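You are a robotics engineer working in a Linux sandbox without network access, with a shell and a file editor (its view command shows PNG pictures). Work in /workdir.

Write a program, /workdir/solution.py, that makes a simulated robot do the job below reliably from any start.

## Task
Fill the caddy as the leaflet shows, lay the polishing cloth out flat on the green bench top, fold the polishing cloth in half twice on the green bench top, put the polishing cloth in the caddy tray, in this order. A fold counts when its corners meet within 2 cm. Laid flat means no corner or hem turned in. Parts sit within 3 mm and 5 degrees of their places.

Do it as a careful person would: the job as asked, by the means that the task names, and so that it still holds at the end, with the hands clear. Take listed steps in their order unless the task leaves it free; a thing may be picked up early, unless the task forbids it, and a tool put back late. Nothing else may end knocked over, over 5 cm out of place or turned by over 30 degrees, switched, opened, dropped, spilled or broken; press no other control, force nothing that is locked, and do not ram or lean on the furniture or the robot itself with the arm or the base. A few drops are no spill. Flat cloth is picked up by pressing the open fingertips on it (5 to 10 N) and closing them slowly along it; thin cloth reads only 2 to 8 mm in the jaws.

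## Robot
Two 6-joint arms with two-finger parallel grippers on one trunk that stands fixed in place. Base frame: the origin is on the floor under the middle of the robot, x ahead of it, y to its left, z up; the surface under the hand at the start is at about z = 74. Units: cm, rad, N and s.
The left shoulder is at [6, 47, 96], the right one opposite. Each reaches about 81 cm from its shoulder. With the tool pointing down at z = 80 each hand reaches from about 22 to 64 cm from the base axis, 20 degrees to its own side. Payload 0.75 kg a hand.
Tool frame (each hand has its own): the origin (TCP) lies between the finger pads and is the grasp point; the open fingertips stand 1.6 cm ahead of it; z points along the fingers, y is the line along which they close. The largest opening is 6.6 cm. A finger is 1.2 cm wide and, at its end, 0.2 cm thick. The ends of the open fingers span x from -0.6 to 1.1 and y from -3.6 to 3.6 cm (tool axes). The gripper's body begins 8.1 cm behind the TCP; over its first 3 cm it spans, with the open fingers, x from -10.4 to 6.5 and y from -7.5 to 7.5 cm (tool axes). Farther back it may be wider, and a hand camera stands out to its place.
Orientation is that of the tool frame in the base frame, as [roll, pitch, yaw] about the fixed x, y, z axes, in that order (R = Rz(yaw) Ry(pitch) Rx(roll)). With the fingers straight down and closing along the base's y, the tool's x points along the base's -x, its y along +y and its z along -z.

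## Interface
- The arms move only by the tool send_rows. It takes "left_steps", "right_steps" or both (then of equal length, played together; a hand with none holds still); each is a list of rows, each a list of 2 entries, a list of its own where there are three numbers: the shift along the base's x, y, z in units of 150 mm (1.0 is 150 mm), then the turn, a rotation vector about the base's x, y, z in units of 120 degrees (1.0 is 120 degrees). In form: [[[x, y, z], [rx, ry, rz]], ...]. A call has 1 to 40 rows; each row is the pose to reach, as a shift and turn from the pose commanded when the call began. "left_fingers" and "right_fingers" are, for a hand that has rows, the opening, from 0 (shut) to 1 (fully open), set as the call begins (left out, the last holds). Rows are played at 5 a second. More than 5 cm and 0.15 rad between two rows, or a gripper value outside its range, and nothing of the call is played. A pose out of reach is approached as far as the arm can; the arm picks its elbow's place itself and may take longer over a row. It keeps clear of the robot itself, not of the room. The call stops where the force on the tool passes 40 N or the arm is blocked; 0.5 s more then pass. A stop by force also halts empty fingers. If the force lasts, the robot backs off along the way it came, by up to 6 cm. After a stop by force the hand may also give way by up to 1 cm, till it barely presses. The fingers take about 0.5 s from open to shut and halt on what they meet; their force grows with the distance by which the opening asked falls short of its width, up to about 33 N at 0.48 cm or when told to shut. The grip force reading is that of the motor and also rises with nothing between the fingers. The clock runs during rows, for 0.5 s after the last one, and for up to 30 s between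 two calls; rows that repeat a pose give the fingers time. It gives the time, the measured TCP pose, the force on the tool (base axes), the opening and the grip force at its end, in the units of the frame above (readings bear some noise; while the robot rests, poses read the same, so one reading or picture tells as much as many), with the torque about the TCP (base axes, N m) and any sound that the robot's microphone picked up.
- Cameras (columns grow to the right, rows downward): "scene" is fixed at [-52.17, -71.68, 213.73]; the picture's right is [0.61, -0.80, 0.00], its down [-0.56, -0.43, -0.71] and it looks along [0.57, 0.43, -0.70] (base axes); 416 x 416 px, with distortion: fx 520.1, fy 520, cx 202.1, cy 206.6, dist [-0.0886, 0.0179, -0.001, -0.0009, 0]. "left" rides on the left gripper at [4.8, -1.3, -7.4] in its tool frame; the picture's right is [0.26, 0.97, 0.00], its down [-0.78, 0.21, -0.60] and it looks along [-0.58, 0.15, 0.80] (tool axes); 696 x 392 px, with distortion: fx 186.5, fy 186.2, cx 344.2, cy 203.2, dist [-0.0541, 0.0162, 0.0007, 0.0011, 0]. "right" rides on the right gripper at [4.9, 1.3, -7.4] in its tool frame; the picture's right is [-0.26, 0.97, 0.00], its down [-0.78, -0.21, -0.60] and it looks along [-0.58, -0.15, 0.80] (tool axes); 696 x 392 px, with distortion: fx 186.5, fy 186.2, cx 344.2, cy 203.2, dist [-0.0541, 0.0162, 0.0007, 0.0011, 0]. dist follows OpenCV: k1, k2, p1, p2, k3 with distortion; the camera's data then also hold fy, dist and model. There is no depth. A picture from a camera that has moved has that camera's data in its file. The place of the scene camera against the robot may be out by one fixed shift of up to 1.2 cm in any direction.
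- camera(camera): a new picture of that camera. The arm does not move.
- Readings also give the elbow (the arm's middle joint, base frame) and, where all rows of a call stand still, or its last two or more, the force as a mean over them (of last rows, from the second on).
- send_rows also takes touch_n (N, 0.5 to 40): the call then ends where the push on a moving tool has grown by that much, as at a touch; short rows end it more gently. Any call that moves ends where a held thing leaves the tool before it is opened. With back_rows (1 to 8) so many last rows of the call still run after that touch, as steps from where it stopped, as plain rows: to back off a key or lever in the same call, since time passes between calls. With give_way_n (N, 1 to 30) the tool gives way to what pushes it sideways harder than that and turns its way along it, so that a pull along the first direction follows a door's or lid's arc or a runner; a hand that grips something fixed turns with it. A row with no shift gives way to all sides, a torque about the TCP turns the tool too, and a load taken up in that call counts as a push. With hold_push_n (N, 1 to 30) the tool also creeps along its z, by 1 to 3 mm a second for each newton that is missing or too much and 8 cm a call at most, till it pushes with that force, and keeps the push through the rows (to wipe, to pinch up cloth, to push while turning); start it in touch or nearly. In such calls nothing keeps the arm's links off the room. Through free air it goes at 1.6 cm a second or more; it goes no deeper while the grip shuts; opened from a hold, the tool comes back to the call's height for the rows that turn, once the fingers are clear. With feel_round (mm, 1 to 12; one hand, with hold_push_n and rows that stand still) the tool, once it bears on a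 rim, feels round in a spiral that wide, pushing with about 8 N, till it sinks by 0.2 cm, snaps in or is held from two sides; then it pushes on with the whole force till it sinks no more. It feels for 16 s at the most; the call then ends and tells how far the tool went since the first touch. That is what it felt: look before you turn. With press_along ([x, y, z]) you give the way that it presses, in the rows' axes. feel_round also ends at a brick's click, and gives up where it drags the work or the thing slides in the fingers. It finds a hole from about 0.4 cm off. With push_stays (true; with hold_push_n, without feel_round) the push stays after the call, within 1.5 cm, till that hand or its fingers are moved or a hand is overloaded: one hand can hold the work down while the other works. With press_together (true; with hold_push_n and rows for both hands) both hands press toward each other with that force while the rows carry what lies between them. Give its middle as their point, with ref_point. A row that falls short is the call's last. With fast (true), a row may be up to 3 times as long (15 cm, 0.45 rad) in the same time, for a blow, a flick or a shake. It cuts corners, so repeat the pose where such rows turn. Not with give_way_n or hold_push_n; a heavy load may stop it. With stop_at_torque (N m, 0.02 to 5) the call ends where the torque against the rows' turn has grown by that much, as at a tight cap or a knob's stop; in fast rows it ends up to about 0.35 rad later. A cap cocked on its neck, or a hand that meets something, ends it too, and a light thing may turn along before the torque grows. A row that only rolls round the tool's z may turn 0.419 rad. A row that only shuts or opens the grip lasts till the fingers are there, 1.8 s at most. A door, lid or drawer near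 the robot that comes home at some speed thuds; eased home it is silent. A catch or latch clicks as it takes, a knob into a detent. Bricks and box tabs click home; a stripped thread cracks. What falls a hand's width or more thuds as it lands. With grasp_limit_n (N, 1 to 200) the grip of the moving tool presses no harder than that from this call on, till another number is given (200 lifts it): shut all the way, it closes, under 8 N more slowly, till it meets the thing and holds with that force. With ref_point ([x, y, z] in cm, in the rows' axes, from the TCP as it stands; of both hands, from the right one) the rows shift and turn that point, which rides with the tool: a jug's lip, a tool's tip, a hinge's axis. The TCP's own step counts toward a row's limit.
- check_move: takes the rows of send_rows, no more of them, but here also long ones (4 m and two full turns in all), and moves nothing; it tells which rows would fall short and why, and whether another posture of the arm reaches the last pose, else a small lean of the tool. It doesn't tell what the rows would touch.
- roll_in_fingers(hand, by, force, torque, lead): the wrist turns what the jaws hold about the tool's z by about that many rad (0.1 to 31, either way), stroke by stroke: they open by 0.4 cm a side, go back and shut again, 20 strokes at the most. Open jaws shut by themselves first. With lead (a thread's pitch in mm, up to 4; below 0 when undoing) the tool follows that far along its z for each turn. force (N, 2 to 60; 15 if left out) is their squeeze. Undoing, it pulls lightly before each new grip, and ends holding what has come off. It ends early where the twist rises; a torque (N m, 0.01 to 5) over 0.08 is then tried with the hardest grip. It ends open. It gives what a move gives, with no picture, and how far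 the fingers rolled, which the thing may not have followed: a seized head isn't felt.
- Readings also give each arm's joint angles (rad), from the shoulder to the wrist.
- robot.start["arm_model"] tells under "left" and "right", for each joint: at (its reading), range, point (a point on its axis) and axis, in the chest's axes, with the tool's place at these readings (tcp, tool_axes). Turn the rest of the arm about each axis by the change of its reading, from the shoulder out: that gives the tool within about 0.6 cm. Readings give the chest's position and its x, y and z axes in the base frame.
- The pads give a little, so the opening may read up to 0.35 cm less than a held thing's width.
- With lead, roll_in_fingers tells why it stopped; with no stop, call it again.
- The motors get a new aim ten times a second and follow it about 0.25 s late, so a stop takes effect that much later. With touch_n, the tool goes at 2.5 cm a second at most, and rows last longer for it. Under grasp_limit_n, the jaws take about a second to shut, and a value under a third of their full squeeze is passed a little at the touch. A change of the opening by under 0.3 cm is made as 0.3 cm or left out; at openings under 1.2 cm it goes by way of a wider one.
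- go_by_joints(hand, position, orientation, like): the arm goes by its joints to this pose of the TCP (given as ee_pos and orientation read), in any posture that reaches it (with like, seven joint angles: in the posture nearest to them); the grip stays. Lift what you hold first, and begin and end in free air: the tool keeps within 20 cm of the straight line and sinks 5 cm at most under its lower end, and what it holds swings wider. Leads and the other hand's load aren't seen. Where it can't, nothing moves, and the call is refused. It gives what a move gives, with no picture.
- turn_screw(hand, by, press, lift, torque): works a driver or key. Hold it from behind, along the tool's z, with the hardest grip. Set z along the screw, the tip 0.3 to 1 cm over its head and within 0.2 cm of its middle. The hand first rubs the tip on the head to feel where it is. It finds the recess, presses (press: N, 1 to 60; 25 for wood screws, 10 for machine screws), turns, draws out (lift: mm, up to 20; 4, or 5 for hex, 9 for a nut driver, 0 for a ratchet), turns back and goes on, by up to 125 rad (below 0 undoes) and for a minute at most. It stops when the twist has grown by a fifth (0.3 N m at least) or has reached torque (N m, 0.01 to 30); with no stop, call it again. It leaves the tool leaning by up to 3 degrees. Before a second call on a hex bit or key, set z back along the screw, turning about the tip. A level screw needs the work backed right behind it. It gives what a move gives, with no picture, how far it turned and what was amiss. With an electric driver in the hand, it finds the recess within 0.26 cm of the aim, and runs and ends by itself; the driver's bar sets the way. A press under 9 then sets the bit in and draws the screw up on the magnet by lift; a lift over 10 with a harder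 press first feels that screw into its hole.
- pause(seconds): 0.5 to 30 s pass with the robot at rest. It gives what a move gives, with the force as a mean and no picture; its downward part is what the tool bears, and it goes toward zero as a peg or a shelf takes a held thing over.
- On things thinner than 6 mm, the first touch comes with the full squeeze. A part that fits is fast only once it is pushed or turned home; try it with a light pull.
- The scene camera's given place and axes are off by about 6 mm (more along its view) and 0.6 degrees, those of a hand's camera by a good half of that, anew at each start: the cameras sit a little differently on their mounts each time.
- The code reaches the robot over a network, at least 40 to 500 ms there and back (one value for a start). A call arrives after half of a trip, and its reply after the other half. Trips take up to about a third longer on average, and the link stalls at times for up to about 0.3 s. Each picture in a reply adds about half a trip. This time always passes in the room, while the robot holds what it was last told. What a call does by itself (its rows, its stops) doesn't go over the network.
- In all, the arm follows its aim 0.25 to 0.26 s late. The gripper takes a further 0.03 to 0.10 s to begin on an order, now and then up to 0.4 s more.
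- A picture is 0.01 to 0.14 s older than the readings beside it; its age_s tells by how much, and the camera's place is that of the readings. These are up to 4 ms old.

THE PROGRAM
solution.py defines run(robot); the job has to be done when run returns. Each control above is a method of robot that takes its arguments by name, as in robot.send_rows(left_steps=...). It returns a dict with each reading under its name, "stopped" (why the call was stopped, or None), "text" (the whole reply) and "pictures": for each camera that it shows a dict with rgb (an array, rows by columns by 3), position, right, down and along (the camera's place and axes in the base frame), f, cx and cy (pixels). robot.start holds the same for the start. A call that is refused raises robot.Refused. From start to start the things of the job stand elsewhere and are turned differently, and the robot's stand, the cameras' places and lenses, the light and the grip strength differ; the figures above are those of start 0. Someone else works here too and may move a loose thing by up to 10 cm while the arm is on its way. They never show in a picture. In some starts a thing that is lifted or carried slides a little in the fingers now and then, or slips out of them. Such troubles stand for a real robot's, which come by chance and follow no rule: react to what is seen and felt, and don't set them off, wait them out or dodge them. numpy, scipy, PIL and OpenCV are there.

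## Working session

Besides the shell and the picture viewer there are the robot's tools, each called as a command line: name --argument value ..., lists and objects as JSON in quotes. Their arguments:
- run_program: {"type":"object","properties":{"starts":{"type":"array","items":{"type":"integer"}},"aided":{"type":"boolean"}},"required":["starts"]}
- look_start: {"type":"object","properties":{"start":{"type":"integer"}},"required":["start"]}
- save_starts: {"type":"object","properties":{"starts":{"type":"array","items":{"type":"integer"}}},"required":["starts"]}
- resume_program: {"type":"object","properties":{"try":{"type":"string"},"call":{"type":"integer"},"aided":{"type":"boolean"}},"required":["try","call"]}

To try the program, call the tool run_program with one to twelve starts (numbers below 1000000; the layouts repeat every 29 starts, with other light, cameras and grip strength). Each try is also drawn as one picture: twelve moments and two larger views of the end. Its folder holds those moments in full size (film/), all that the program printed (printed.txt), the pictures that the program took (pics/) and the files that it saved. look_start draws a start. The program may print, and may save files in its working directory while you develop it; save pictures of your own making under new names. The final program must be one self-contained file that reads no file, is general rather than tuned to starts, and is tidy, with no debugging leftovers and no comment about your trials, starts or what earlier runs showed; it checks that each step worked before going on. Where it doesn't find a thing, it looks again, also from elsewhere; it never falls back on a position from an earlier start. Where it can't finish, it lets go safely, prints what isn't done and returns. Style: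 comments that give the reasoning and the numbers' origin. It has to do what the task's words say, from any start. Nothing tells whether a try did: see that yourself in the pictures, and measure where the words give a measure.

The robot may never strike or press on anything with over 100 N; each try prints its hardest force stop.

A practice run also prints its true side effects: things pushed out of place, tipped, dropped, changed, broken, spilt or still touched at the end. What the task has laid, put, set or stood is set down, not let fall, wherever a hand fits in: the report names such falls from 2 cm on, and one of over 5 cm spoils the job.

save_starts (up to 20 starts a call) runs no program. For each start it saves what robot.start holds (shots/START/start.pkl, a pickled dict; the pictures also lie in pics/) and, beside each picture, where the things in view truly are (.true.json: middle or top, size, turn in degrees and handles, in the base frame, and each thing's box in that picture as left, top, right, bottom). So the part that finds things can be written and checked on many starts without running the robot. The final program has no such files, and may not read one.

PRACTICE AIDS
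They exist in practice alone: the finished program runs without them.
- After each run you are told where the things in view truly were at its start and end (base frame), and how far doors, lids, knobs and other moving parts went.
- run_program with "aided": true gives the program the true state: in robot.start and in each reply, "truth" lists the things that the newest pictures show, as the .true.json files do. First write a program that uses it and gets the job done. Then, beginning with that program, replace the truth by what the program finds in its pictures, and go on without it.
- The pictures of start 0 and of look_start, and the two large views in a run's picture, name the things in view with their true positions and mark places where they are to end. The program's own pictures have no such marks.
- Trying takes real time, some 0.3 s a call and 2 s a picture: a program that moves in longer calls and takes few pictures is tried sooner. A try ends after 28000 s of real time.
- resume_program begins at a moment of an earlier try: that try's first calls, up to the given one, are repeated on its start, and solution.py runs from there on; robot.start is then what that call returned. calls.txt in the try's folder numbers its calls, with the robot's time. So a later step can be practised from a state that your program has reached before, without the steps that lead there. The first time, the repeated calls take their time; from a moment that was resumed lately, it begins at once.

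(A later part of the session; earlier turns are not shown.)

```bash
cd /workdir; cat src/k_spread.py
```

```text
# ---------------------------------------------------------------- spreading the cloth

NEAR_X = 27.5                         # where the spread cloth's near edge is to lie
AHEAD = np.array([1.0, 0.0, 0.0])
HANG = np.array([37.0, 0.0, 130.0])   # from here the cloth hangs within both hands' reach


def toward(degrees):
    return flat(np.radians(degrees))


class Spreading(Handling):
    """Lays the cloth out flat.

    Whatever hangs lowest is a corner, and under that hangs the opposite one. Stretched between
    the two, the cloth is laid down as a doubled triangle, whose top layer ends in a third corner.
    From two neighbouring corners it hangs open. Corners that trail as it is laid come to lie
    flat, so it is laid away from the robot first, and then back by those.
    """

    def __init__(self, work):
        super().__init__(work)
        # The cloth's left edge: clear of the caddy, and where both hands reach it.
        self.edge = min(self.scene.caddy[1] - 15, 3.0)
        self.near = np.array([48, self.scene.caddy[1] - 53, BENCH_Z])
        self.endings = [(self.spot(NEAR_X, 0, 0.1), toward(-45)), (self.spot(NEAR_X, SIDE, 0.1), toward(45))]

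    def spot(self, x, across, height):
        """A point so far to the right of the cloth's left edge and so high over the bench."""
        return np.array([x, self.edge - across, BENCH_Z + height])

    def look(self, tag=""):
        self.work.park(self.left)
        outline = self.survey(self.near)
        self.near = outline.middle
        corners, gap = outline.quadrangle()  # say(
        dump(self, outline, tag); say("LOOK", tag, self.rig.robot.n, self.rig.robot.t, len(outline.views), round(outline.area / SIDE ** 2, 3), norm(corners - np.roll(corners, 1, 0)), round(float(gap), 2), true_cloth(self))
        return outline

    def hang_up(self, outline):
        """The right hand pinches the cloth well inside its outline and lifts it."""
        cells = (outline.middle + grid(*[np.arange(-24, 24.1, 1.5)] * 2, 0.0)).reshape(-1, 3)
        costs = np.abs(outline.depth(cells) - 6) + 0.05 * norm(cells - self.right.shoulder - 30 * AHEAD)
        costs += np.maximum(norm((cells - self.right.shoulder)[:, :2]) - 58, 0) + np.maximum(6 - self.scene.caddy_distance(cells), 0)
        spot = cells[costs.argmin()]
        lines = [flat(self.right.bearing(spot) + np.pi / 2 + turn) for turn in (0, 0.8, -0.8, 1.5)]
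        pinch = self.best_of(self.right, spot, lines[0], [(spot, line, 0) for line in lines], 5.5)
        self.work.go(self.right, self.scene.raised(self.right, pinch.pose, 12), opening=pinch.opening)
        if not self.pinch_up(pinch):
            raise Trouble("the cloth couldn't be pinched up")
        self.carry({self.right: [(at_height(0.8 * spot + 0.2 * HANG, 108), pinch.yaw),
                                 (HANG, self.right.bearing(HANG) + np.pi / 2)]}, 18)

    def go_round(self, arm, turn):
        """Move the level, open hand on an arc round the hanging cloth, to point at it from there."""
        now = wrap(heading(arm.pose[1][:, 2]) - arm.bearing(HANG))
        turns = np.linspace(now, turn, 2 + int(abs(turn - now) / 0.2))[1:]
        self.rig.move(arm, *[aimed(at_height(HANG, 94), 18, arm.bearing(HANG) + t, 90) for t in turns], speed=25, hold=2)

    def look_round(self, arm):
        """The cloth hanging from the other hand, seen from straight on and from both sides."""
        self.work.go(arm, aimed(at_height(HANG, 94), 18, arm.bearing(HANG), 90), opening=MAX_OPENING)
        views = [self.rig.look(arm)]
        for side in (-1, 1):
            self.go_round(arm, side * arm.side * np.pi / 4)
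            views.append(self.rig.look(arm))
        hanging = Hanging(views, HANG)
        say("HANG", arm.name, self.rig.robot.n, self.rig.robot.t, hanging.length, hanging.tip, true_cloth(self))
        return hanging

    def take_tip(self, arm, hanging):
        """Shut the level jaws on the hanging cloth's lowest tip, and tell whether they hold it."""
        tail, point = hanging.section(3.0, 5), hanging.section(1.6, 3).mean(0)
        yaw = min(arm.bearing(HANG) + np.radians([45, -45]), key=lambda a: np.ptp(tail @ flat(a + np.pi / 2)))
        self.go_round(arm, yaw - arm.bearing(HANG))
        # Low down the wrist has to clear the robot's platform, higher up its straight posture.
        before, pose = (aimed(point, short, yaw, 75 + 1.2 * (point[2] - 88)) for short in (9, 0))
        self.rig.move(arm, before)
        self.rig.move(arm, pose, speed=10, hold=2)
        self.rig.shut(arm)
        say("  grip", arm.name, self.rig.robot.n, np.degrees(yaw).round(), arm.pose[0], arm.pose[0] - pose[0], arm.width, true_near(self, arm))
        if self.holds(arm):
            self.rig.move(arm, (pose[0], rot_z(arm.bearing(pose[0]) - yaw) @ pose[1]))
            return True
        self.rig.move(arm, before, opening=MAX_OPENING)
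        self.go_round(arm, 0)
        return False

    def pass_on(self, arm, other, length):
        """The hand that holds the tip lifts it, as the other one lets go."""
        # The old hold goes round and down to its own side first, so that the cloth doesn't fall far.
        spots = np.linspace(tips_of(arm.pose), at_height(HANG, 110), 4)[1:]
        aparts = min(0.88 * length, 27) * unit([[0, other.side, up] for up in (0.7, 0.1, -0.4)])
        self.carry({arm: [(spot, arm.bearing(spot)) for spot in spots],
                    other: [(spot, other.bearing(spot)) for spot in spots + aparts]}, 18, lean=0.6)
        self.rig.jaws(other, MAX_OPENING)
        self.rig.swing(other, (other.pose[0] - 12 * flat(other.bearing(HANG)) + 3 * UP, other.pose[1]))
        # From jaws that lie one above the other, the cloth hangs straightest.
        self.carry({arm: [(HANG, arm.bearing(HANG) - arm.side * np.pi / 2)]}, 12, hold=3)

    def take_diagonal(self):
        """Pass the cloth from hand to hand till they hold opposite corners; return how far apart."""
        free, holder, enough = self.left, self.right, 38.0
        for _ in range(7):
            hanging = self.look_round(free)
            if self.take_tip(free, hanging):
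                # From a corner it hangs 44 cm long, less the grip and its own curling.
                if hanging.length > enough:
                    return min(hanging.length + 0.5, 38.5)
                self.pass_on(free, holder, hanging.length)
                free, holder, enough = holder, free, enough - 3 if enough > 37 else enough - 1
        raise Trouble("two opposite corners were not found")

    def bring_both(self, ends, yaws, rises=(0.25, 0.55, 0.85, 1), shares=(0, 0.15, 0.55, 1), lean=0.0):
        """Bring both hands to their ends, upward first, with the cloth between them kept as taut."""
        starts, ends = np.array([tips_of(arm.pose) for arm in self.rig.arms]), np.array(ends)
        lines = np.array([starts[1] - starts[0], ends[1] - ends[0]])
        ways = {}
        for arm, start, end, yaw, side in zip(self.rig.arms, starts, ends, yaws, (-1, 1)):
            first = wrap(yaw_of(arm.pose[1]) - arm.bearing(start)) + arm.bearing(start)
            last = wrap(yaw - arm.bearing(end)) + arm.bearing(end)
            ways[arm] = []
            for share, rise in zip(shares, rises):
                middle = starts.mean(0) + (ends - starts).mean(0) * [share, share, rise]
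                half = unit([1 - share, share] @ unit(lines)) * ([1 - share, share] @ norm(lines)) / 2
                ways[arm].append((middle + side * half, first + (last - first) * share))
        self.carry(ways, 16, hold=4, lean=lean)
        say("  hang", self.rig.robot.t, np.degrees(yaws).round(), norm(lines[1]), true_cloth(self))

    def lay(self, ways, yaws, lean=0.0):
        """Lift the cloth till it hangs clear over the start of both hands' ways, and lead it along them."""
        self.bring_both([way[0] + 3 * UP for way in ways], yaws, lean=lean)
        self.rig.look()  # say(
        self.carry({arm: [(spot, yaw) for spot in way] for arm, way, yaw in zip(self.rig.arms, ways, yaws)}, 11, lean=lean)
        say("  laid", true_cloth(self))

    def lay_triangle(self, span):
        """Stretch the diagonal and lay the two halves on each other; the left hand keeps hold."""
        yaws, steps = (-np.pi / 2, np.pi / 2), (0.25, 0.5, 0.75, 1)
        self.bring_both([self.spot(44, 1.5 + across, 35) for across in (0, span)], yaws, steps, steps)
        ways = [glide(self.spot(30, 1.5 + across, 0), AHEAD, 24, 3) for across in (0, span)]
        self.carry({arm: [(spot, yaw) for spot in (way[0] + 4 * UP, *way)]
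                    for arm, way, yaw in zip(self.rig.arms, ways, yaws)}, 12, lean=0.35)
        self.release({self.right: 3 * toward(-90)})
        return self.spot(50, 1.5 + span / 2, 0)

    def take_apex(self, near):
        """The right hand pinches the triangle's top layer, far enough in to be on it with both fingers."""
        outline = Outline([self.view_of(self.right, near - 3 * AHEAD, 30)], self.scene)
        outline.views = [self.rig.last_view]; dump(self, outline, "apex"); say("APEX", self.rig.robot.n, self.rig.robot.t, true_cloth(self))
        points = outline.points[np.abs(outline.points[:, 1] - near[1]) < 13]
        if outline.area < 150 or not len(points):
            raise Trouble("the cloth's free corners were not seen")
        tip = points[points[:, 0].argmax()]
        inward = unit(outline.middle - tip)
        return self.take(self.at_corner(self.right, outline, tip, inward, 4.5, beside=self.left.pose), outline, 9.0)

    def lay_away(self, lengths, yaws):
        """Draw the cloth out away from the robot; it hangs so far below the left and the right hand."""
        span = norm(tips_of(self.left.pose) - tips_of(self.right.pose))
        span = np.sqrt(max(span ** 2 - (lengths[0] - lengths[1]) ** 2, 100))
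        ways = [glide(self.spot(30 + length, 2 + across, 0), -AHEAD, length, 6)[:-1]
                for length, across in zip(lengths, (0, span))]
        # The left hand ends short of the bottles, and high enough for its body to clear them.
        ways = [way + [at_height(way[-1] - back * AHEAD, BENCH_Z + height)]
                for way, back, height in zip(ways, (2.5, -1), (5, 3))]
        self.lay(ways, yaws, 0.25)
        self.release({arm: AHEAD for arm in self.rig.arms}, 3.0)
        self.near = self.spot(41, SIDE / 2, 0)

    def near_corners(self, outline):
        """The outline's near left and near right tip, each as doubt, tip and inward direction."""
        corners, found = outline.corners(), []
        for way in (toward(135), toward(-135)):
            point = outline.points[(outline.points @ way).argmax()]
            close = [corner[:3] for corner in corners if norm(corner[1] - point) < 3]
            found.append(close[0] if close else (9.0, point, -way))
        say("  near", [(doubt, true_tip(self, tip), round(np.degrees(heading(inward)))) for doubt, tip, inward in found], norm(found[0][1] - found[1][1]))
        return found

    def take_both(self, outline, pinches):
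        """Make two pinches, one after the other, since each draws the cloth along a little."""
        return [self.take(pinch, outline) for pinch in pinches]

    def turn_round(self, outline, corners):
        """Lay the cloth away from the robot by its near tips, so that the far ones come near."""
        pinches = []
        for arm, (_, tip, inward) in zip(self.rig.arms, corners):
            pinches.append(self.at_corner(arm, outline, tip, inward, 1.8, beside=pinches and pinches[0].pose))
        pinches = self.take_both(outline, pinches)
        self.lay_away([SIDE - 4] * 2, [pinch.yaw for pinch in pinches])

    def lay_flat(self, outline, corners):
        """Let the cloth hang from its near corners and draw it out toward the robot."""
        pinches, variant = [], HOLDS[0]
        hem = unit(corners[1][1] - corners[0][1])
        square = np.cross(UP, hem)
        for arm, (_, tip, _), ending in zip(self.rig.arms, corners, self.endings):
            along = hem * arm.side
            options = dict(beside=pinches and pinches[0].pose, ending=ending)
            if variant == "diag":
                pinches.append(self.at_corner(arm, outline, tip, unit(along + square), **options))
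            elif variant == "scoop":
                pinches.append(self.best_of(arm, tip, unit(along + square), [(tip + along * 3 + square * BITE, square, 0)], SCOOP, 0.17, **options))
            else:
                pinches.append(self.best_of(arm, tip, unit(along + square), [(tip + along * 3 + square * 3, square, 0)], PINCH, **options))
        laid = [pinch.moved(*ending) for pinch, ending in zip(self.take_both(outline, pinches), self.endings)]
        self.lay([glide(p.hold, AHEAD, NEAR_X + SIDE - p.hold[0], 4.5) for p in laid], [p.yaw for p in laid])
        if variant == "scoop":
            self.lines({p.arm: [p.leaning(p.hold + UP * 0.8, 0.1)] for p in laid}, 6, hold=1)
            self.release({p.arm: -2.2 * p.across for p in laid})
        else:
            self.undo(*laid)
        self.near = self.spot(NEAR_X + 14, SIDE / 2, 0)

    def open_out(self, outline):
        """Get from any heap to the cloth lying open."""
        self.hang_up(outline)
        pinch = self.take_apex(self.lay_triangle(self.take_diagonal()))
        self.lay_away([SIDE - 1.5, SIDE - 5.5], (-np.pi / 2, pinch.yaw))

    @staticmethod
    def lies_flat(outline):
        corners, gap = outline.quadrangle()
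        return gap < 1.1 and np.abs(norm(corners - np.roll(corners, 1, 0)) - SIDE).max() < 1.3

    def spread(self):
        """Work on the cloth till it lies flat, and return its outline."""
        last = None
        for _ in range(12):
            outline = self.look(last.__name__ if last else "heap")
            if last == self.lay_flat and self.lies_flat(outline):
                return outline
            if self.rig.robot.t > LIMIT[0]: return outline  # say(
            corners = self.near_corners(outline)
            apart = norm(corners[0][1] - corners[1][1])
            try:
                if outline.area < 0.6 * SIDE ** 2 or not 22 < apart < SIDE + 2 or last == self.let_go:
                    last = self.open_out
                    self.open_out(outline)
                elif apart > SIDE - 2 and max(corners[0][0], corners[1][0]) < 1.6:
                    last = self.lay_flat
                    self.lay_flat(outline, corners)
                else:
                    last = self.turn_round
                    self.turn_round(outline, corners)
            except Trouble as trouble:
                say("TROUBLE", trouble)
                last = self.let_go
                self.let_go()
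        raise Trouble("the cloth wouldn't lie flat")

    def let_go(self):
        """After a mishap: lower what is still held onto the bench, open the jaws and rise."""
        holders = [arm for arm in self.rig.arms if self.holds(arm)]
        # One hand is enough to lower the cloth, and two might pull against each other.
        for arm in sorted(self.rig.arms, key=lambda arm: arm in holders[-1:]):
            if arm in holders[-1:]:
                p = tips_of(arm.pose)
                spot = np.array([np.clip(p[0], 35, 45), min(p[1], self.edge - 12), BENCH_Z + 3])
                try:
                    self.carry({arm: [(at_height(spot, np.clip(p[2], spot[2], 118)), arm.bearing(spot)), (spot, arm.bearing(spot))]})
                except Trouble:
                    pass
                self.near = spot
            self.rig.jaws(arm, 4.0)
            if arm.pose[0][2] < ABOVE_ALL:
                self.rig.swing(arm, self.scene.raised(arm, arm.pose, ABOVE_ALL - arm.pose[0][2]), speed=12)
            self.work.park(arm)
HOLDS, LIMIT = ["diag"], [1e9]  # say(
```

```bash
cd /workdir; cat src/j_hands.py
```

```text
# ---------------------------------------------------------------- handling the cloth

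TOUCH_Z = BENCH_Z + 0.2               # of a fingertip that touches the cloth
PINCH = 4.0                           # the opening that a pinch begins with
INSET = 1.2                           # how far inside a corner the outer fingertip stands
SCOOP = 4.5                           # the opening that a scoop begins with
BITE = SCOOP / 2 - 0.7                # of a scoop, whose outer fingertip starts 0.7 cm beside the edge
PRESS = dict(hold_push_n=6, press_along=[0, 0, -1])       # within the 5 to 10 N that cloth asks for


def on_tips(spot, rot):
    """The tool pose whose fingertips' lowest edge is at the spot."""
    return spot - rot @ [0.25 + 0.85 * np.clip(-5 * rot[2, 0], -1, 1), 0, TIP], rot


def tips_of(pose):
    return pose[0] + pose[1][:, 2] * TIP


def yaw_of(rot):
    """The heading that a tilted hand has when it is set upright."""
    return heading(turn_onto(rot[:, 2], -UP) @ rot[:, 1]) - np.pi / 2


def hands_gap(a, b):
    """The least distance between two hands at these poses."""
    balls = hand_balls(PINCH)
    one, other = (p + balls[:, :3] @ rot.T for p, rot in (a, b))
    return (norm(one[:, None] - other) - balls[:, 3] - balls[:, 3:]).min()


def glide(end, trailing, length, drag):
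    """The way to its end for a hold on hanging cloth of this length, which is laid out trailing.

    The numbers are those of a chain drawn over a rough top, so the cloth stays just taut; its
    lower edge is dragged a little as well, which rolls out what has landed turned under.
    """
    return [end + trailing * (length * ahead + drag * undragged) + UP * length * height
            for height, ahead, undragged in ((1.03, 1, 1), (0.87, 0.67, 0.7), (0.66, 0.4, 0.5),
                                             (0.38, 0.16, 0.25), (0.17, 0.05, 0.08))]


class Pinch:
    """One hand pinching the cloth near a point of its outline, where the cloth runs inward.

    With both fingertips on the cloth, the top layer comes up as a pleat. With a dip, the hand
    leans so that only its outer fingertip is down, beside the edge: that scoops up all layers.
    """

    def __init__(self, arm, tip, inward, spot, yaw, opening, dip=0.0):
        self.arm, self.tip, self.inward, self.spot = arm, tip, inward, at_height(spot, TOUCH_Z)
        self.yaw, self.opening, self.dip = yaw, opening, dip
        across = flat(yaw + np.pi / 2)
        self.across = across if across @ inward > 0 else -across
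        self.fingers = self.spot + np.outer([1, -1], self.across) * opening / 2      # inner, outer
        # The place on the flat cloth that the shut fingertips hold.
        self.hold = at_height(self.spot if dip else self.fingers[0], BENCH_Z)
        # To reach farther, the hand tilts about the jaws' line, which keeps the fingertips' heights.
        bearing = arm.bearing(spot)
        for self.tilt in np.arange(0, 0.85, 0.07):
            self.upright = tool(yaw, self.tilt * np.sign(np.cos(yaw - bearing)))
            self.pose = self.leaning(self.spot + UP * max(np.sin(dip) * opening / 2 - 0.1, 0), dip)
            if arm.reaches(lifted(self.pose, 6)) and arm.reaches((self.pose[0] + 0.5 * flat(bearing), self.pose[1])):
                break

    def leaning(self, spot, dip, turn=0.0):
        """The hand's pose with its fingertips at the spot, leaning outward by dip and turned."""
        return on_tips(spot, rot_z(turn) @ rot_of(np.cross(self.across, UP) * dip) @ self.upright)

    def reaching(self, spot, dip):
        """Like leaning, but leaning farther if the reach asks for it."""
        while dip < 1.2 and not self.arm.reaches(self.leaning(spot + 0.5 * self.across, dip)):
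            dip += 0.03
        say("  dip", dip, self.tilt)
        return self.leaning(spot, dip)

    def moved(self, tip, inward=None):
        """The same pinch for the cloth lying with its tip elsewhere, and perhaps turned."""
        turn = 0.0 if inward is None else heading(inward) - heading(self.inward)
        return Pinch(self.arm, tip, rot_z(turn) @ self.inward, tip + rot_z(turn) @ (self.spot - self.tip),
                     self.yaw + turn, self.opening, self.dip)


class Handling:
    """Looking at the cloth, pinching it up, carrying it and letting it go."""

    def __init__(self, work):
        self.work, self.rig, self.scene = work, work.rig, work.scene
        self.left, self.right = work.left, work.right

    def view_of(self, arm, target, distance=42):
        """A picture with the target in the middle of the part that the fingers leave free."""
        bearing = arm.bearing(target)
        target = at_height(target, BENCH_Z) - flat(bearing) * 0.07 * distance
        for tilt in (5, 15, 25, 35, 45, 55, 65):
            pose = aimed(target, distance, bearing, tilt)
            if arm.reaches(pose):
                break
        self.work.go(arm, pose, opening=0, speed=26)
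        self.rig.last_view = self.rig.look(arm); return self.rig.last_view  # say(
        return self.rig.look(arm)

    def survey(self, near):
        """The cloth's outline, from as many views as it takes to see all of it."""
        views, targets = [], []
        elsewhere = [np.array([x, self.scene.caddy[1] + y, BENCH_Z]) for y in (-50, -28, -72) for x in (36, 56)]
        for _ in range(8):
            targets.append(at_height(near, BENCH_Z))
            views.append(self.view_of(self.right, near))
            outline = Outline(views, self.scene)
            unseen = outline.points[outline.hidden] if outline.area > 40 else np.array(elsewhere)
            gaps = norm(unseen[:, None] - targets).min(1)
            if gaps.max(initial=0) < 5:
                break
            # Aimed beyond the hidden stretch, the next view shows what the cloth has there.
            near = unseen[gaps.argmax()] + 4 * unit(unseen[gaps.argmax()] - outline.middle) * (outline.area > 40)
        outline.views = views  # say(
        if outline.area <= 40:
            raise Trouble("the cloth was not found on the bench")
        return outline

    def rate(self, pinch, beside=None):
        """How awkward a pinch is, perhaps beside the other hand's pose; infinite if it can't be made."""
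        cost = 0.5 * posture_cost(pinch.arm, pinch.pose, 6, 0.22) + 1.5 * pinch.tilt
        cost += 0.15 * abs(wrap(pinch.yaw - pinch.arm.bearing(pinch.spot)))
        if not np.isfinite(cost) or pinch.fingers[:, 0].min() < self.scene.front + 0.5:
            return np.inf
        balls = hand_balls(pinch.opening)
        gap = self.scene.clearance([lifted(pinch.pose, 0.5)], balls[balls[:, 2] < -0.9])[0]
        if gap < 0.8 or self.scene.caddy_distance(pinch.fingers).min() < 1.2:
            return np.inf
        if beside and min(hands_gap(lifted(pinch.pose, up), beside) for up in (-2, 2)) < 3:
            return np.inf
        return cost

    def best_of(self, arm, tip, inward, spots, opening, dip=0.0, beside=None, ending=None):
        """The best pinch out of (spot, the jaws' line, cost), with the hand either way round.

        ending is the tip and inward direction that the cloth is to be laid down with.
        """
        best = (np.inf, None)
        for spot, across, cost in spots:
            for side in (1, -1):
                pinch = Pinch(arm, tip, inward, spot, heading(across) + side * np.pi / 2, opening, dip)
                total = cost + self.rate(pinch, beside)
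                if total < best[0]:
                    # It has to be possible still if the cloth is found a little farther away.
                    total += min(self.rate(pinch.moved(tip + 1.5 * flat(arm.bearing(tip)))), 3.0)
                    total += self.rate(pinch.moved(*ending)) if ending else 0
                if total < best[0]:
                    best = (total, pinch)
        if not best[1]:
            raise Trouble(f"the {arm.name} hand can't reach the cloth at {np.round(tip[:2])}")
        return best[1]

    def at_corner(self, arm, outline, tip, inward, inset=INSET, **options):
        """The best pinch with both fingertips on a corner, closing about along its middle line."""
        near = (tip + grid(*[np.arange(-9, 9.1, 0.2)] * 2, 0.0)).reshape(-1, 3)
        spots = []
        for turn in (0, 0.4, -0.4, 0.8, -0.8):
            across = flat(heading(inward) + turn)
            depth = np.minimum(*(outline.depth(near + across * side * PINCH / 2) for side in (1, -1)))
            spots.append((near[(norm(near - tip) + 10 * np.maximum(0.7 * inset - depth, 0)).argmin()], across, abs(turn)))
        return self.best_of(arm, tip, inward, spots, PINCH, **options)

    def hover(self, pinch, height=6):
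        self.work.go(pinch.arm, self.scene.raised(pinch.arm, pinch.pose, height), opening=pinch.opening)
        return self.rig.look(pinch.arm)

    def press(self, pinches, opened, rows, slide=0.0):
        """Bear on the bench with the jaws set to a share of their opening, and slide outward."""
        options = dict(PRESS)
        for pinch in pinches:
            shifts = np.outer(np.minimum(np.arange(1, rows + 1) / 3, 1), -slide * pinch.across) / 15
            options[pinch.arm.name + "_steps"] = [[shift.tolist(), [0, 0, 0]] for shift in shifts]
            options[pinch.arm.name + "_fingers"] = min(opened * pinch.opening / MAX_OPENING, 1.0)
        self.rig.update(self.rig.robot.send_rows(**options))
        for pinch in pinches:
            pinch.arm.lead = np.zeros(6)
            pinch.arm.resync()
            pinch.arm.goal = pinch.arm.pose

    def lines(self, ways, speed, **options):
        """Straight moves of the hands in step, as {arm: [poses]}."""
        return self.rig.play({arm: arm.line(*poses, speed=speed) for arm, poses in ways.items()}, **options)

    def touch_down(self, pinches):
        """Come down onto the cloth from 1.2 cm above; creeping alone, a joint might stick."""
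        if not all(np.isfinite(posture_cost(p.arm, p.pose, 0, 0.18)) for p in pinches):
            raise Trouble("the cloth is out of reach")
        self.lines({p.arm: [lifted(p.pose, 1.2)] for p in pinches}, 9, hold=1)
        for pinch in pinches:
            self.rig.settle(pinch.arm, lifted(pinch.pose, 1.2), 0.25, 2)
        self.lines({p.arm: [lifted(p.pose, -0.15)] for p in pinches}, 4, hold=1, free=False)

    def pinch_up(self, *pinches):
        """Press the open fingertips down, shut them along the cloth and tell whether they hold it."""
        self.touch_down(pinches)
        self.press(pinches, 1, 5, slide=-SLIDE[0] if pinches[0].dip else 0)
        say("  pressed", [(p.arm.pose[0] - p.pose[0], p.arm.force[2]) for p in pinches])
        self.press(pinches, 0, 4)
        say("  shut", [(p.arm.pose[0] - p.pose[0], p.arm.width, p.arm.grip) for p in pinches])
        self.lines({p.arm: [lifted(p.pose, 2.2)] for p in pinches}, 6, hold=1)
        say("  up", [p.arm.width for p in pinches], self.rig.robot.t, true_cloth(self))
        return all(self.holds(pinch.arm) for pinch in pinches)

    def take(self, pinch, outline, radius=5.0):
        """Make a pinch where the hand's own camera shows its place to be, and return it."""
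        planned = pinch
        for _ in range(3):
            shift, fit = outline.shift_in(self.hover(pinch), planned.tip, radius, pinch.tip - planned.tip)
            pinch = planned.moved(planned.tip + shift)
            say("  hover", pinch.arm.name, self.rig.robot.n, shift[:2], fit, "yaw", np.degrees([pinch.yaw, pinch.tilt, heading(pinch.across) - heading(pinch.inward)]).round(), true_tip(self, pinch.tip))
            if fit < 0.3:
                raise Trouble("the cloth is not where it was")
            if self.pinch_up(pinch):
                return pinch
        raise Trouble("the cloth couldn't be pinched up")

    @staticmethod
    def holds(arm):
        """Empty jaws read 0.00 and one layer of the cloth 0.06 cm."""
        return 0.03 < arm.width < 2.5

    @staticmethod
    def holding(arm, spot, yaw, lean):
        """Joint angles that bring the fingertips to the spot, tilted by lean or as the reach asks."""
        bearing = arm.bearing(spot)
        best = (np.inf, None)
        for tilt in np.arange(lean, 1.9, 0.05):
            # Kept in the arm's own plane, the hand passes smoothly through the straight wrist.
            rot = tool(bearing, tilt, np.clip(wrap(bearing - yaw), -2.7, 2.7))
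            q = arm.inverse((spot - rot[:, 2] * TIP, rot))
            if q is not None and arm.within_limits(q):
                best = min(best, (tilt + 4 * max(0.7 - q[2], 0), q), key=lambda b: b[0])
        if best[1] is None:
            raise Trouble(f"the {arm.name} hand can't reach {np.round(spot)}")
        return best[1]

    def carry(self, ways, speed=14.0, hold=1, lean=0.0):
        """Lead the hands in step along {arm: [(fingertips' spot, heading), ...]}."""
        qs = {}
        for arm, way in ways.items():
            keys = np.array([[*spot, arm.bearing(spot) + wrap(turn - arm.bearing(spot)), lean]
                             for spot, turn in [(tips_of(arm.pose), yaw_of(arm.pose[1])), *way]])
            keys[0, 4] = np.arccos(np.clip(-arm.pose[1][2, 2], -1, 1))
            dense = np.vstack([np.linspace(a, b, 9)[1:] for a, b in zip(keys, keys[1:])])
            qs[arm] = np.array([arm.angles] + [self.holding(arm, key[:3], *key[3:]) for key in dense])
        spans = [[max(norm(b[0] - a[0]) / (speed / 5), norm(vector_of(b[1] @ a[1].T)) / 0.11, 1e-6)
                  for a, b in zip(map(arm.forward, q), map(arm.forward, q[1:]))] for arm, q in qs.items()]
        ends = np.r_[0, np.cumsum(np.max(spans, axis=0))]
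        shares = np.pad(np.linspace(0, ends[-1], int(ends[-1]) + 2), (3, 4), "edge")
        # Averaged over a second, the hanging cloth's period, the way doesn't set it swinging.
        paths = {arm: np.array([np.convolve(np.interp(shares, ends, column), [0.2] * 5, "valid")
                                for column in q.T]).T for arm, q in qs.items()}
        for _ in range(3):
            stopped = self.rig.play(paths, hold=hold)
            if stopped: say("  carry stopped", stopped, [(a.pose[0], a.q, a.force) for a in ways])
            if stopped != "out of reach":
                break
            # A row that falls short ends its call, but the way can be taken up from there.
            done = sum(norm((path - arm.angles)[:, [0, 1, 2, 4]]) for arm, path in paths.items()).argmin()
            paths = {arm: path[min(done + 1, len(path) - 1):] for arm, path in paths.items()}
        if stopped and any(norm(arm.pose[0] - arm.forward(q[-1])[0]) > 1.5 for arm, q in qs.items()):
            raise Trouble(f"the hands were stopped: {stopped}")
        if not all(self.holds(arm) for arm in ways):
            raise Trouble("the cloth has slipped out")

    def undo(self, *pinches):
        """Set pinches down where they belong and open them while pressing, which draws the pleat out.

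        The shut jaws hold the cloth where the inner fingertip took it, so that one is to stay put.
        """
        shut = [pinch.moved(pinch.tip + pinch.fingers[0] - pinch.spot) for pinch in pinches]
        self.touch_down(shut)
        self.press(shut, 0, 3)
        self.press(shut, 1.1, 5, slide=0.5 + shut[0].opening / 2)
        say("  undone", [(p.arm.pose[0] - p.pose[0], p.arm.width) for p in pinches])
        self.lines({p.arm: [self.scene.raised(p.arm, p.arm.pose, 7)] for p in shut}, 10)

    def release(self, outwards, opening=2.4):
        """Open {arm: shift} and draw back by that much, which lays the pinched fold over."""
        for arm in outwards:
            self.rig.jaws(arm, opening)
        self.rig.play({arm: arm.swing(*[self.scene.raised(arm, (arm.goal[0] + way * out, arm.goal[1]), up)
                                        for out, up in ((0.6, 0.1), (1, 0.6), (1, 7))], speed=8)
                       for arm, way in outwards.items()})
SLIDE = [0.0]  # say(
```

```bash
cd /workdir; cat src/i_cloth.py; for s in 444 446 447 448 449 450 451 452 453 454 455; do echo == $s; grep -h "TROUBLE\|APEX\|HANG\|LOOK\|grip" runs/023_start$s/log.txt | cut -c1-190 | head -6; done
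```

```text
# ---------------------------------------------------------------- seeing the cloth

SIDE = 31.5                           # of the square cloth, as measured in the pictures
CELL = 0.2                            # of the maps of the bench


def yellow(view):
    """How much each pixel looks like the cloth; overexposed, it is paler and greener."""
    bright = ramp(view.val, 220, 250)
    return view.hue_near(45 + 4 * bright, 11 + 4 * bright) * ramp(view.sat + 0.15 * bright, 0.4, 0.6)


def crossing(a, u, b, v):
    """Where two level lines meet, each given as a point and a direction."""
    return a + u * np.cross(b - a, v)[2] / (np.cross(u, v)[2] + 1e-9)


class Outline:
    """The cloth's outline on the bench, from one or more views."""

    def __init__(self, views, scene, z=BENCH_Z + 0.1):
        xs, ys = np.arange(12, 90, CELL), scene.caddy[1] + np.arange(-90, 15, CELL)
        cells = grid(xs, ys, z)
        cloth, seen = np.ones(cells.shape[:2], np.float32), np.zeros(cells.shape[:2], bool)
        for view in views:
            colour, free = cv2.split(sample(np.dstack([yellow(view), view.free]).astype(np.float32),
                                            view.project(cells, spread=3.0)))
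            # What stands up from the bench hides some of it, but never the same part in all views.
            cloth = np.where(free > 0.99, np.minimum(cloth, colour), cloth)
            seen |= free > 0.99
        seen &= scene.caddy_distance(cells) > 0.3
        mask = cv2.morphologyEx(((cloth > 0.5) & seen).astype(np.uint8), cv2.MORPH_CLOSE, np.ones((3, 3)))
        contours = cv2.findContours(mask, cv2.RETR_EXTERNAL, cv2.CHAIN_APPROX_NONE)[0]
        contour = max(contours, key=cv2.contourArea, default=np.zeros((1, 1, 2), np.int32))
        mask = cv2.drawContours(0 * mask, [contour], 0, 1, -1)
        self.area, self.middle, self.origin = mask.sum() * CELL ** 2, cells[mask > 0].mean(0), cells[0, 0]
        inside, outside = (cv2.distanceTransform(m, cv2.DIST_L2, cv2.DIST_MASK_PRECISE) for m in (mask, 1 - mask))
        self.depths = (inside - outside + 0.5 - mask) * CELL
        rows, columns = contour[:, 0, 1], contour[:, 0, 0]
        hidden = cv2.dilate((~seen).astype(np.uint8), np.ones((5, 5)))[rows, columns]
        # Points 0.25 cm apart, counterclockwise as seen from above.
        points = gaussian_filter1d(cells[rows, columns], 1.0, axis=0, mode="wrap")
        way = np.r_[0, np.cumsum(norm(np.diff(points, axis=0)))]
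        steps = np.arange(0, way[-1] + 0.01, 0.25)
        self.points = np.array([np.interp(steps, way, column) for column in points.T]).T
        self.hidden = np.interp(steps, way, hidden) > 0

    def depth(self, points):
        """How far the points lie inside the outline; negative outside."""
        return sample(self.depths + 50, (points - self.origin)[..., 1::-1] / CELL) - 50

    def inward(self, i):
        return np.cross(UP, self.line(i - 8, i + 9)[1])

    def line(self, first, last):
        """A point and the direction of the line through a run of the outline, and its crookedness."""
        run = np.take(self.points, np.arange(first, last), axis=0, mode="wrap")
        _, spread, axes = np.linalg.svd(run - run.mean(0), full_matrices=False)
        return run.mean(0), axes[0] * np.sign(axes[0] @ (run[-1] - run[0])), spread[1] / np.sqrt(len(run))

    def corners(self):
        """The outline's tips as (doubt, tip, inward direction, index), the likest to a corner first."""
        before, after = (unit(np.roll(self.points, k, 0) - self.points) for k in (10, -10))
        sharp = (before * after).sum(1) - 2 * (np.cross(after, before)[:, 2] < 0)
        found = []
        while sharp.max() > -0.7:
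            i = sharp.argmax()
            sharp[np.arange(i - 10, i + 11) % len(sharp)] = -2
            if np.take(self.hidden, np.arange(i - 6, i + 7), mode="wrap").any():
                continue
            doubt = 0
            for length in (24, 12):   # a true corner has straight edges at a right angle
                (a, u, bend_a), (b, v, bend_b) = self.line(i - length, i - 1), self.line(i + 2, i + length + 1)
                doubt += abs(np.arcsin(np.clip(u @ v, -1, 1))) + 3 * (bend_a + bend_b)
            tip = crossing(a, u, b, v)
            found.append((doubt, tip if norm(tip - self.points[i]) < 1 else self.points[i], unit(v - u), i))
        return sorted(found, key=lambda corner: corner[0])

    def quadrangle(self):
        """Near left, near right, far right and far left corner, and the outline's worst gap to them."""
        box = cv2.boxPoints(cv2.minAreaRect(self.points[:, :2].astype(np.float32)))
        box = np.c_[box, self.points[:4, 2]]
        box = box[np.argsort([wrap(heading(p - box.mean(0)) - np.radians(270)) for p in box])]
        lines = []
        for a, b in zip(box, np.roll(box, -1, 0)):
            first, last = (norm(self.points - (a + (b - a) * share)).argmin() for share in (0.12, 0.88))
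            lines.append(self.line(first, first + max((last - first) % len(self.points), 3))[:2])
        corners = np.array([crossing(*lines[i - 1], *lines[i]) for i in range(4)])
        return corners, np.abs(self.depth(np.linspace(corners, np.roll(corners, -1, 0), 40))).max()

    def shift_in(self, view, near, radius, guess=np.zeros(3)):
        """How far a new view shows the outline round a point to have shifted, and how well it fits.

        Shifts within 4 cm of the guess are tried. The fit is 1 if all that is seen agrees.
        """
        steps = CELL * np.arange(-20 - int(radius / CELL), 21 + int(radius / CELL))
        cells = grid(near[0] + steps, near[1] + steps, self.origin[2])
        colour, free = cv2.split(sample(np.dstack([yellow(view), view.free]).astype(np.float32),
                                        view.project(cells + guess, spread=3.0)))
        depth, seen = self.depth(cells[20:-20, 20:-20]), np.float32(free > 0.99)
        pattern = np.float32(np.sign(depth) * (np.abs(depth) < 1.5) * (norm(cells[20:-20, 20:-20] - near) < radius))
        agree = cv2.matchTemplate((2 * colour - 1) * seen, pattern, cv2.TM_CCORR)
        fit = agree / np.maximum(cv2.matchTemplate(seen, np.abs(pattern), cv2.TM_CCORR), 0.4 * np.abs(pattern).sum() + 1)
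        shifts = grid(CELL * np.arange(-20, 21), CELL * np.arange(-20, 21), 0.0)
        best = np.unravel_index((fit - 0.01 * norm(shifts)).argmax(), fit.shape)
        return guess + shifts[best], fit[best]


class Hanging:
    """The cloth hanging from a point, as views from several sides show it."""

    def __init__(self, views, top):
        steps = np.arange(-14, 14.1, 0.4)
        self.heights = np.arange(BENCH_Z + 6, top[2] - 8, 0.4)
        self.cells = np.stack(np.meshgrid(top[0] + steps, top[1] + steps, self.heights, indexing="ij"), -1)
        self.gaps = 0                 # how far each cell lies outside the views' outlines, in sum
        for view in views:
            pixels = view.project(self.cells)
            labels = cv2.connectedComponents(np.uint8(yellow(view) * view.free > 0.5))[1]
            plumb = sample(np.float32(labels), pixels[25:46:2, 25:46:2].round())
            counts = np.bincount(plumb.astype(int).ravel(), minlength=2)[1:]
            if counts.max() < 200:
                raise Trouble("the hanging cloth was not seen")
            outside = ~np.isin(labels, 1 + np.flatnonzero(counts > 0.2 * counts.max()))
            distance = sample(cv2.distanceTransform(np.uint8(outside), cv2.DIST_L2, 5) - 500, pixels) + 500
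            self.gaps = self.gaps + distance * norm((top - view.pose[0])[:2]) / view.focal[0]
        # The cloth sways between the views, so a cell need not lie inside all outlines.
        self.tip = self.cells.reshape(-1, 3)[(self.cells[..., 2] + 0.8 * self.gaps).argmin()]
        self.length = top[2] - self.tip[2]

    def section(self, height, radius=np.inf):
        """The cells that the cloth may fill at this height over its tip, within a radius of it."""
        level = np.abs(self.heights - self.tip[2] - height).argmin()
        cells = self.cells[:, :, level]
        gaps = np.where(norm((cells - self.tip)[..., :2]) < radius, self.gaps[:, :, level], np.inf)
        return cells[gaps < gaps.min() + 0.2]
== 444
LOOK heap 23 56.9 2 0.25 [17.17, 13.89, 19.29, 16.84] 5.88 T[[50.0,-19.9,0.1],[46.2,-28.6,0.1],[63.1,-28.8,0.1],[61.0,-13.1,0.1]] open 0.26 top 80.3
HANG left 36 91.1 22.0 [39.8, 4.4, 108.0] T[[39.9,2.3,39.4],[46.5,3.3,42.0],[36.4,5.5,48.8],[37.2,5.6,43.3]] open 0.12 top 132.4
  grip left 41 -102.0 [40.02, 3.59, 109.07] [0.14, -0.21, -0.53] 0.0 c0 in tool [-4.0, 0.1, 1.9]
HANG left 49 116.7 22.4 [39.8, 4.8, 107.6] T[[39.9,2.4,39.5],[46.4,3.4,42.1],[36.4,5.5,48.9],[37.2,5.7,43.4]] open 0.13 top 132.5
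  grip left 54 -102.0 [40.21, 3.96, 108.77] [0.33, -0.15, -0.43] 0.0 c0 in tool [-4.4, -0.0, 2.4]
HANG left 62 142.7 22.4 [39.8, 4.8, 107.6] T[[39.9,2.4,39.5],[46.5,3.4,42.0],[36.4,5.6,48.9],[37.2,5.7,43.4]] open 0.13 top 132.5
== 446
LOOK heap 21 54.3 1 0.29 [19.69, 12.98, 22.66, 17.36] 4.75 T[[38.0,-31.5,0.1],[38.8,-41.1,1.0],[54.0,-32.2,0.1],[46.7,-23.9,1.5]] open 0.29 top 80.7
HANG left 35 89.2 24.0 [37.4, 6.0, 106.0] T[[36.5,1.0,41.0],[46.9,-5.4,40.1],[43.7,4.4,41.2],[37.5,2.8,42.6]] open 0.17 top 132.4
  grip left 40 -102.0 [37.46, 4.5, 107.09] [0.2, -0.03, -0.51] 0.0 c0 in tool [-7.3, -0.3, 4.7]
HANG left 48 113.9 24.4 [37.4, 6.4, 105.6] T[[36.5,1.1,41.0],[46.9,-5.3,40.0],[43.7,4.5,41.2],[37.5,2.9,42.6]] open 0.17 top 132.3
  grip left 53 -102.0 [37.33, 4.86, 106.78] [0.13, -0.07, -0.42] 0.0 c0 in tool [-7.5, -0.1, 4.9]
HANG left 61 138.5 24.4 [37.4, 6.0, 105.6] T[[36.5,1.1,40.9],[46.9,-5.3,39.9],[43.7,4.6,41.1],[37.5,3.0,42.5]] open 0.17 top 132.2
== 447
LOOK heap 23 60.6 2 0.26 [19.55, 17.09, 18.58, 14.45] 6.69 T[[48.9,-30.7,0.1],[44.9,-37.0,1.0],[64.2,-34.6,0.1],[59.2,-23.8,0.1]] open 0.26 top 79.8
HANG left 38 101.9 23.2 [39.8, 3.6, 106.8] T[[39.2,-5.8,39.2],[43.5,3.7,35.7],[33.3,2.0,49.3],[37.9,2.2,45.6]] open 0.13 top 132.6
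  grip left 43 -102.0 [40.52, 2.56, 107.99] [0.25, -0.07, -0.41] 0.0 c1 in tool [-2.0, 2.7, -1.4]
HANG left 51 128.8 23.2 [39.4, 3.6, 106.8] T[[39.1,-5.9,39.3],[43.4,3.7,35.8],[33.2,1.9,49.5],[37.8,2.2,45.7]] open 0.13 top 132.7
  grip left 56 -102.0 [40.29, 2.62, 107.83] [0.09, -0.08, -0.57] 0.0 c1 in tool [-2.3, 2.8, -1.3]
HANG left 64 155.6 23.2 [39.4, 3.6, 106.8] T[[39.0,-5.9,39.4],[43.4,3.7,35.9],[33.2,1.9,49.6],[37.8,2.1,45.8]] open 0.13 top 132.8
== 448
LOOK heap 21 56.7 1 0.24 [19.07, 18.92, 10.85, 16.89] 4.52 T[[46.8,-27.8,0.1],[41.7,-35.1,1.0],[59.5,-35.9,0.1],[56.3,-23.3,0.1]] open 0.25 top 80.6
HANG left 35 93.4 23.2 [39.4, 6.4, 106.8] T[[38.2,-2.1,38.3],[46.2,5.4,39.3],[36.1,8.6,48.4],[35.2,3.6,42.6]] open 0.13 top 131.0
  grip left 40 -102.0 [39.28, 4.78, 107.86] [0.13, -0.12, -0.54] 0.0 c0 in tool [-3.3, 0.3, 7.5]
HANG left 48 120.3 23.2 [39.4, 6.4, 106.8] T[[38.2,-1.9,38.2],[46.2,5.5,39.2],[36.2,8.7,48.3],[35.2,3.7,42.5]] open 0.13 top 130.9
  grip left 53 -102.0 [39.38, 4.6, 107.99] [0.14, -0.12, -0.41] 0.0 c0 in tool [-3.1, 0.2, 7.2]
HANG left 61 147.2 23.2 [39.4, 6.8, 106.8] T[[38.2,-1.9,38.2],[46.2,5.6,39.1],[36.2,8.7,48.2],[35.2,3.7,42.4]] open 0.13 top 130.8
== 449
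LOOK heap 21 52.7 1 0.21 [13.94, 11.39, 14.74, 23.72] 3.83 T[[36.2,-30.4,0.1],[36.4,-40.5,1.0],[49.1,-31.9,0.1],[47.2,-21.6,0.1]] open 0.22 top 81.1
HANG left 35 87.1 24.0 [36.6, 8.8, 106.0] T[[36.9,-4.5,48.5],[42.7,4.1,36.4],[32.2,3.9,52.0],[34.9,1.7,41.1]] open 0.13 top 131.4
  grip left 40 -102.0 [36.79, 7.55, 107.4] [0.19, -0.05, -0.2] 0.0 c1 in tool [-2.7, 6.4, 2.5]
HANG left 48 110.9 24.0 [36.6, 8.4, 106.0] T[[36.9,-4.5,48.4],[42.7,4.3,36.3],[32.3,3.9,51.9],[34.9,1.8,40.9]] open 0.13 top 131.3
  grip left 53 -12.0 [36.46, 7.04, 107.24] [0.23, -0.49, -0.36] 0.0 c1 in tool [-2.1, -1.4, 6.9]
HANG left 61 132.1 24.8 [36.6, 8.8, 105.2] T[[36.9,-4.5,48.4],[42.6,4.4,36.3],[32.3,3.9,51.8],[34.8,1.8,40.9]] open 0.13 top 131.3
== 450
LOOK heap 21 52.7 1 0.26 [22.46, 23.69, 9.89, 14.77] 7.18 T[[45.3,-26.1,0.1],[39.1,-32.1,0.9],[57.7,-36.5,0.1],[55.1,-22.3,0.1]] open 0.26 top 80.6
HANG left 36 88.0 25.2 [39.4, 1.6, 104.8] T[[38.5,-2.7,39.8],[46.3,-3.0,34.1],[35.6,7.7,40.9],[38.8,1.8,44.5]] open 0.13 top 131.3
  grip left 41 -12.0 [40.55, 0.85, 105.8] [0.16, -0.19, -0.6] 0.0 c1 in tool [-1.5, -2.5, 6.7]
HANG left 49 110.1 25.2 [39.0, 1.6, 104.8] T[[38.4,-2.6,39.7],[46.2,-3.0,34.1],[35.5,7.7,40.9],[38.7,1.9,44.5]] open 0.13 top 131.3
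  grip left 54 -12.0 [40.15, 1.11, 105.75] [-0.03, -0.14, -0.65] 0.0 c1 in tool [-1.5, -2.7, 7.0]
HANG left 62 131.7 25.2 [41.0, 1.6, 104.8] T[[38.4,-2.6,39.7],[46.2,-2.9,34.1],[35.5,7.7,40.9],[38.7,1.9,44.5]] open 0.13 top 131.3
== 451
LOOK heap 21 57.1 1 0.23 [18.82, 18.86, 11.56, 13.84] 4.54 T[[43.5,-15.2,0.1],[40.1,-23.8,0.4],[56.4,-24.7,0.1],[50.8,-8.6,0.1]] open 0.22 top 80.7
HANG left 35 93.6 25.2 [38.2, 6.0, 104.8] T[[46.0,0.6,42.8],[41.5,5.0,31.7],[39.9,8.3,50.4],[37.2,3.4,45.4]] open 0.11 top 131.4
  grip left 40 -12.0 [39.3, 4.44, 106.0] [-0.0, -0.41, -0.4] 0.18 c1 in tool [0.4, -0.0, 2.9]
TROUBLE the hands were stopped: stopped in row 10 (left hand): the held thing left the tool; the commanded pose is now the measured one
LOOK let_go 52 136.3 1 0.21 [9.62, 14.43, 24.57, 15.13] 2.92 T[[45.1,1.5,0.1],[45.8,5.6,1.3],[43.3,2.8,0.1],[32.4,-3.3,0.1]] open 0.22 top 81.2
HANG left 66 172.4 21.2 [38.6, 2.8, 108.8] T[[36.0,7.3,53.2],[36.1,6.3,50.2],[35.6,7.2,48.2],[40.0,-1.8,39.1]] open 0.13 top 134.5
== 452
LOOK heap 21 58.8 1 0.26 [18.02, 20.37, 18.1, 12.7] 3.95 T[[38.1,-28.4,0.1],[38.1,-37.7,0.3],[56.4,-30.2,0.1],[44.5,-19.8,0.1]] open 0.27 top 80.3
HANG left 36 100.8 25.2 [39.8, 6.8, 104.8] T[[38.8,-5.2,40.1],[46.0,3.1,34.6],[34.7,6.0,42.2],[36.8,0.9,44.5]] open 0.14 top 130.8
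  grip left 41 -102.0 [40.15, 5.25, 105.96] [0.11, -0.03, -0.44] 0.0 c1 in tool [-2.6, 6.1, 1.2]
HANG left 49 128.6 24.8 [39.8, 6.4, 105.2] T[[38.5,-5.0,40.0],[45.4,3.4,34.5],[34.0,5.2,41.8],[36.9,1.0,44.5]] open 0.13 top 130.7
  grip left 54 -12.0 [39.53, 4.45, 106.24] [-0.07, -0.15, -0.56] 0.0 c1 in tool [-1.5, 0.3, 6.0]
HANG left 62 153.7 25.2 [39.4, 6.8, 104.8] T[[38.3,-4.9,40.0],[45.2,3.6,34.5],[33.9,5.2,41.6],[36.8,1.0,44.4]] open 0.13 top 130.6
== 453
LOOK heap 21 61.8 1 0.21 [16.24, 3.28, 19.21, 23.08] 3.34 T[[38.4,-29.0,0.1],[34.5,-37.0,0.4],[49.7,-34.0,0.1],[48.6,-23.1,0.1]] open 0.21 top 82.5
HANG left 35 101.4 26.0 [40.2, 4.0, 104.0] T[[40.4,2.2,44.4],[40.4,4.3,29.7],[33.1,4.8,50.7],[34.8,1.0,46.5]] open 0.11 top 131.8
  grip left 40 -102.0 [40.43, 3.19, 105.37] [0.06, -0.05, -0.23] 0.17 c1 in tool [1.7, 0.1, -1.2]
HANG right 51 147.2 37.6 [41.4, -6.0, 92.4] T[[43.2,-1.2,29.6],[36.4,2.2,58.0],[40.2,10.0,35.0],[42.1,-5.6,17.9]] open 0.12 top 132.0
  grip right 56 12.0 [40.64, -5.26, 93.48] [-0.04, 0.14, -0.52] 0.15 c3 in tool [1.4, 0.2, 1.8]
APEX 64 183.7 T[[44.3,-20.3,0.1],[30.5,4.2,6.4],[47.9,-15.2,0.1],[25.8,-37.4,0.1]] open 0.49 top 81.2
== 454
LOOK heap 21 53.3 1 0.24 [8.67, 19.36, 19.87, 16.13] 3.88 T[[43.0,-24.4,1.8],[39.5,-34.5,0.1],[57.2,-32.2,0.1],[55.0,-21.7,0.1]] open 0.23 top 80.4
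HANG left 35 87.6 24.0 [38.2, 4.8, 106.0] T[[36.8,-6.3,42.7],[43.6,2.7,35.3],[36.4,3.9,47.1],[37.8,4.6,43.5]] open 0.13 top 131.1
  grip left 40 -12.0 [38.42, 3.29, 107.06] [0.22, -0.31, -0.54] 0.0 c1 in tool [-1.5, 0.4, 5.5]
HANG left 48 109.2 23.6 [37.8, 4.0, 106.4] T[[36.7,-6.1,42.6],[43.6,2.7,35.2],[36.4,4.0,47.0],[37.8,4.7,43.4]] open 0.13 top 131.0
  grip left 53 -12.0 [38.19, 3.46, 107.44] [-0.01, -0.14, -0.56] 0.0 c1 in tool [-0.9, 0.3, 5.7]
HANG left 61 131.2 24.4 [38.2, 5.2, 105.6] T[[36.6,-6.1,42.6],[43.6,2.8,35.2],[36.4,4.0,47.0],[37.8,4.7,43.4]] open 0.13 top 131.0
== 455
LOOK heap 21 55.0 1 0.23 [17.22, 5.13, 18.46, 24.64] 3.1 T[[45.1,-33.1,0.1],[44.1,-42.5,0.7],[57.2,-34.7,2.9],[52.6,-24.6,0.1]] open 0.24 top 79.7
HANG left 35 92.4 22.4 [35.8, 6.0, 107.6] T[[43.0,-5.9,48.8],[35.6,6.8,33.4],[46.3,-2.0,44.8],[38.9,0.7,45.6]] open 0.13 top 131.1
  grip left 40 -12.0 [36.48, 5.33, 108.66] [0.11, -0.12, -0.54] 0.18 c1 in tool [0.9, 0.1, -1.4]
HANG right 51 128.7 39.2 [40.6, 0.4, 90.8] T[[40.7,-2.6,29.9],[36.0,2.2,58.4],[29.0,3.1,28.5],[40.4,0.7,16.3]] open 0.13 top 132.4
  grip right 56 102.0 [41.4, 1.27, 92.23] [0.13, 0.1, -0.17] 0.16 c3 in tool [1.8, 0.1, 1.0]
APEX 63 163.2 T[[36.7,-18.1,0.1],[30.6,-0.8,7.1],[47.7,-19.6,0.1],[33.8,-40.0,0.8]] open 0.37 top 81.1
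```

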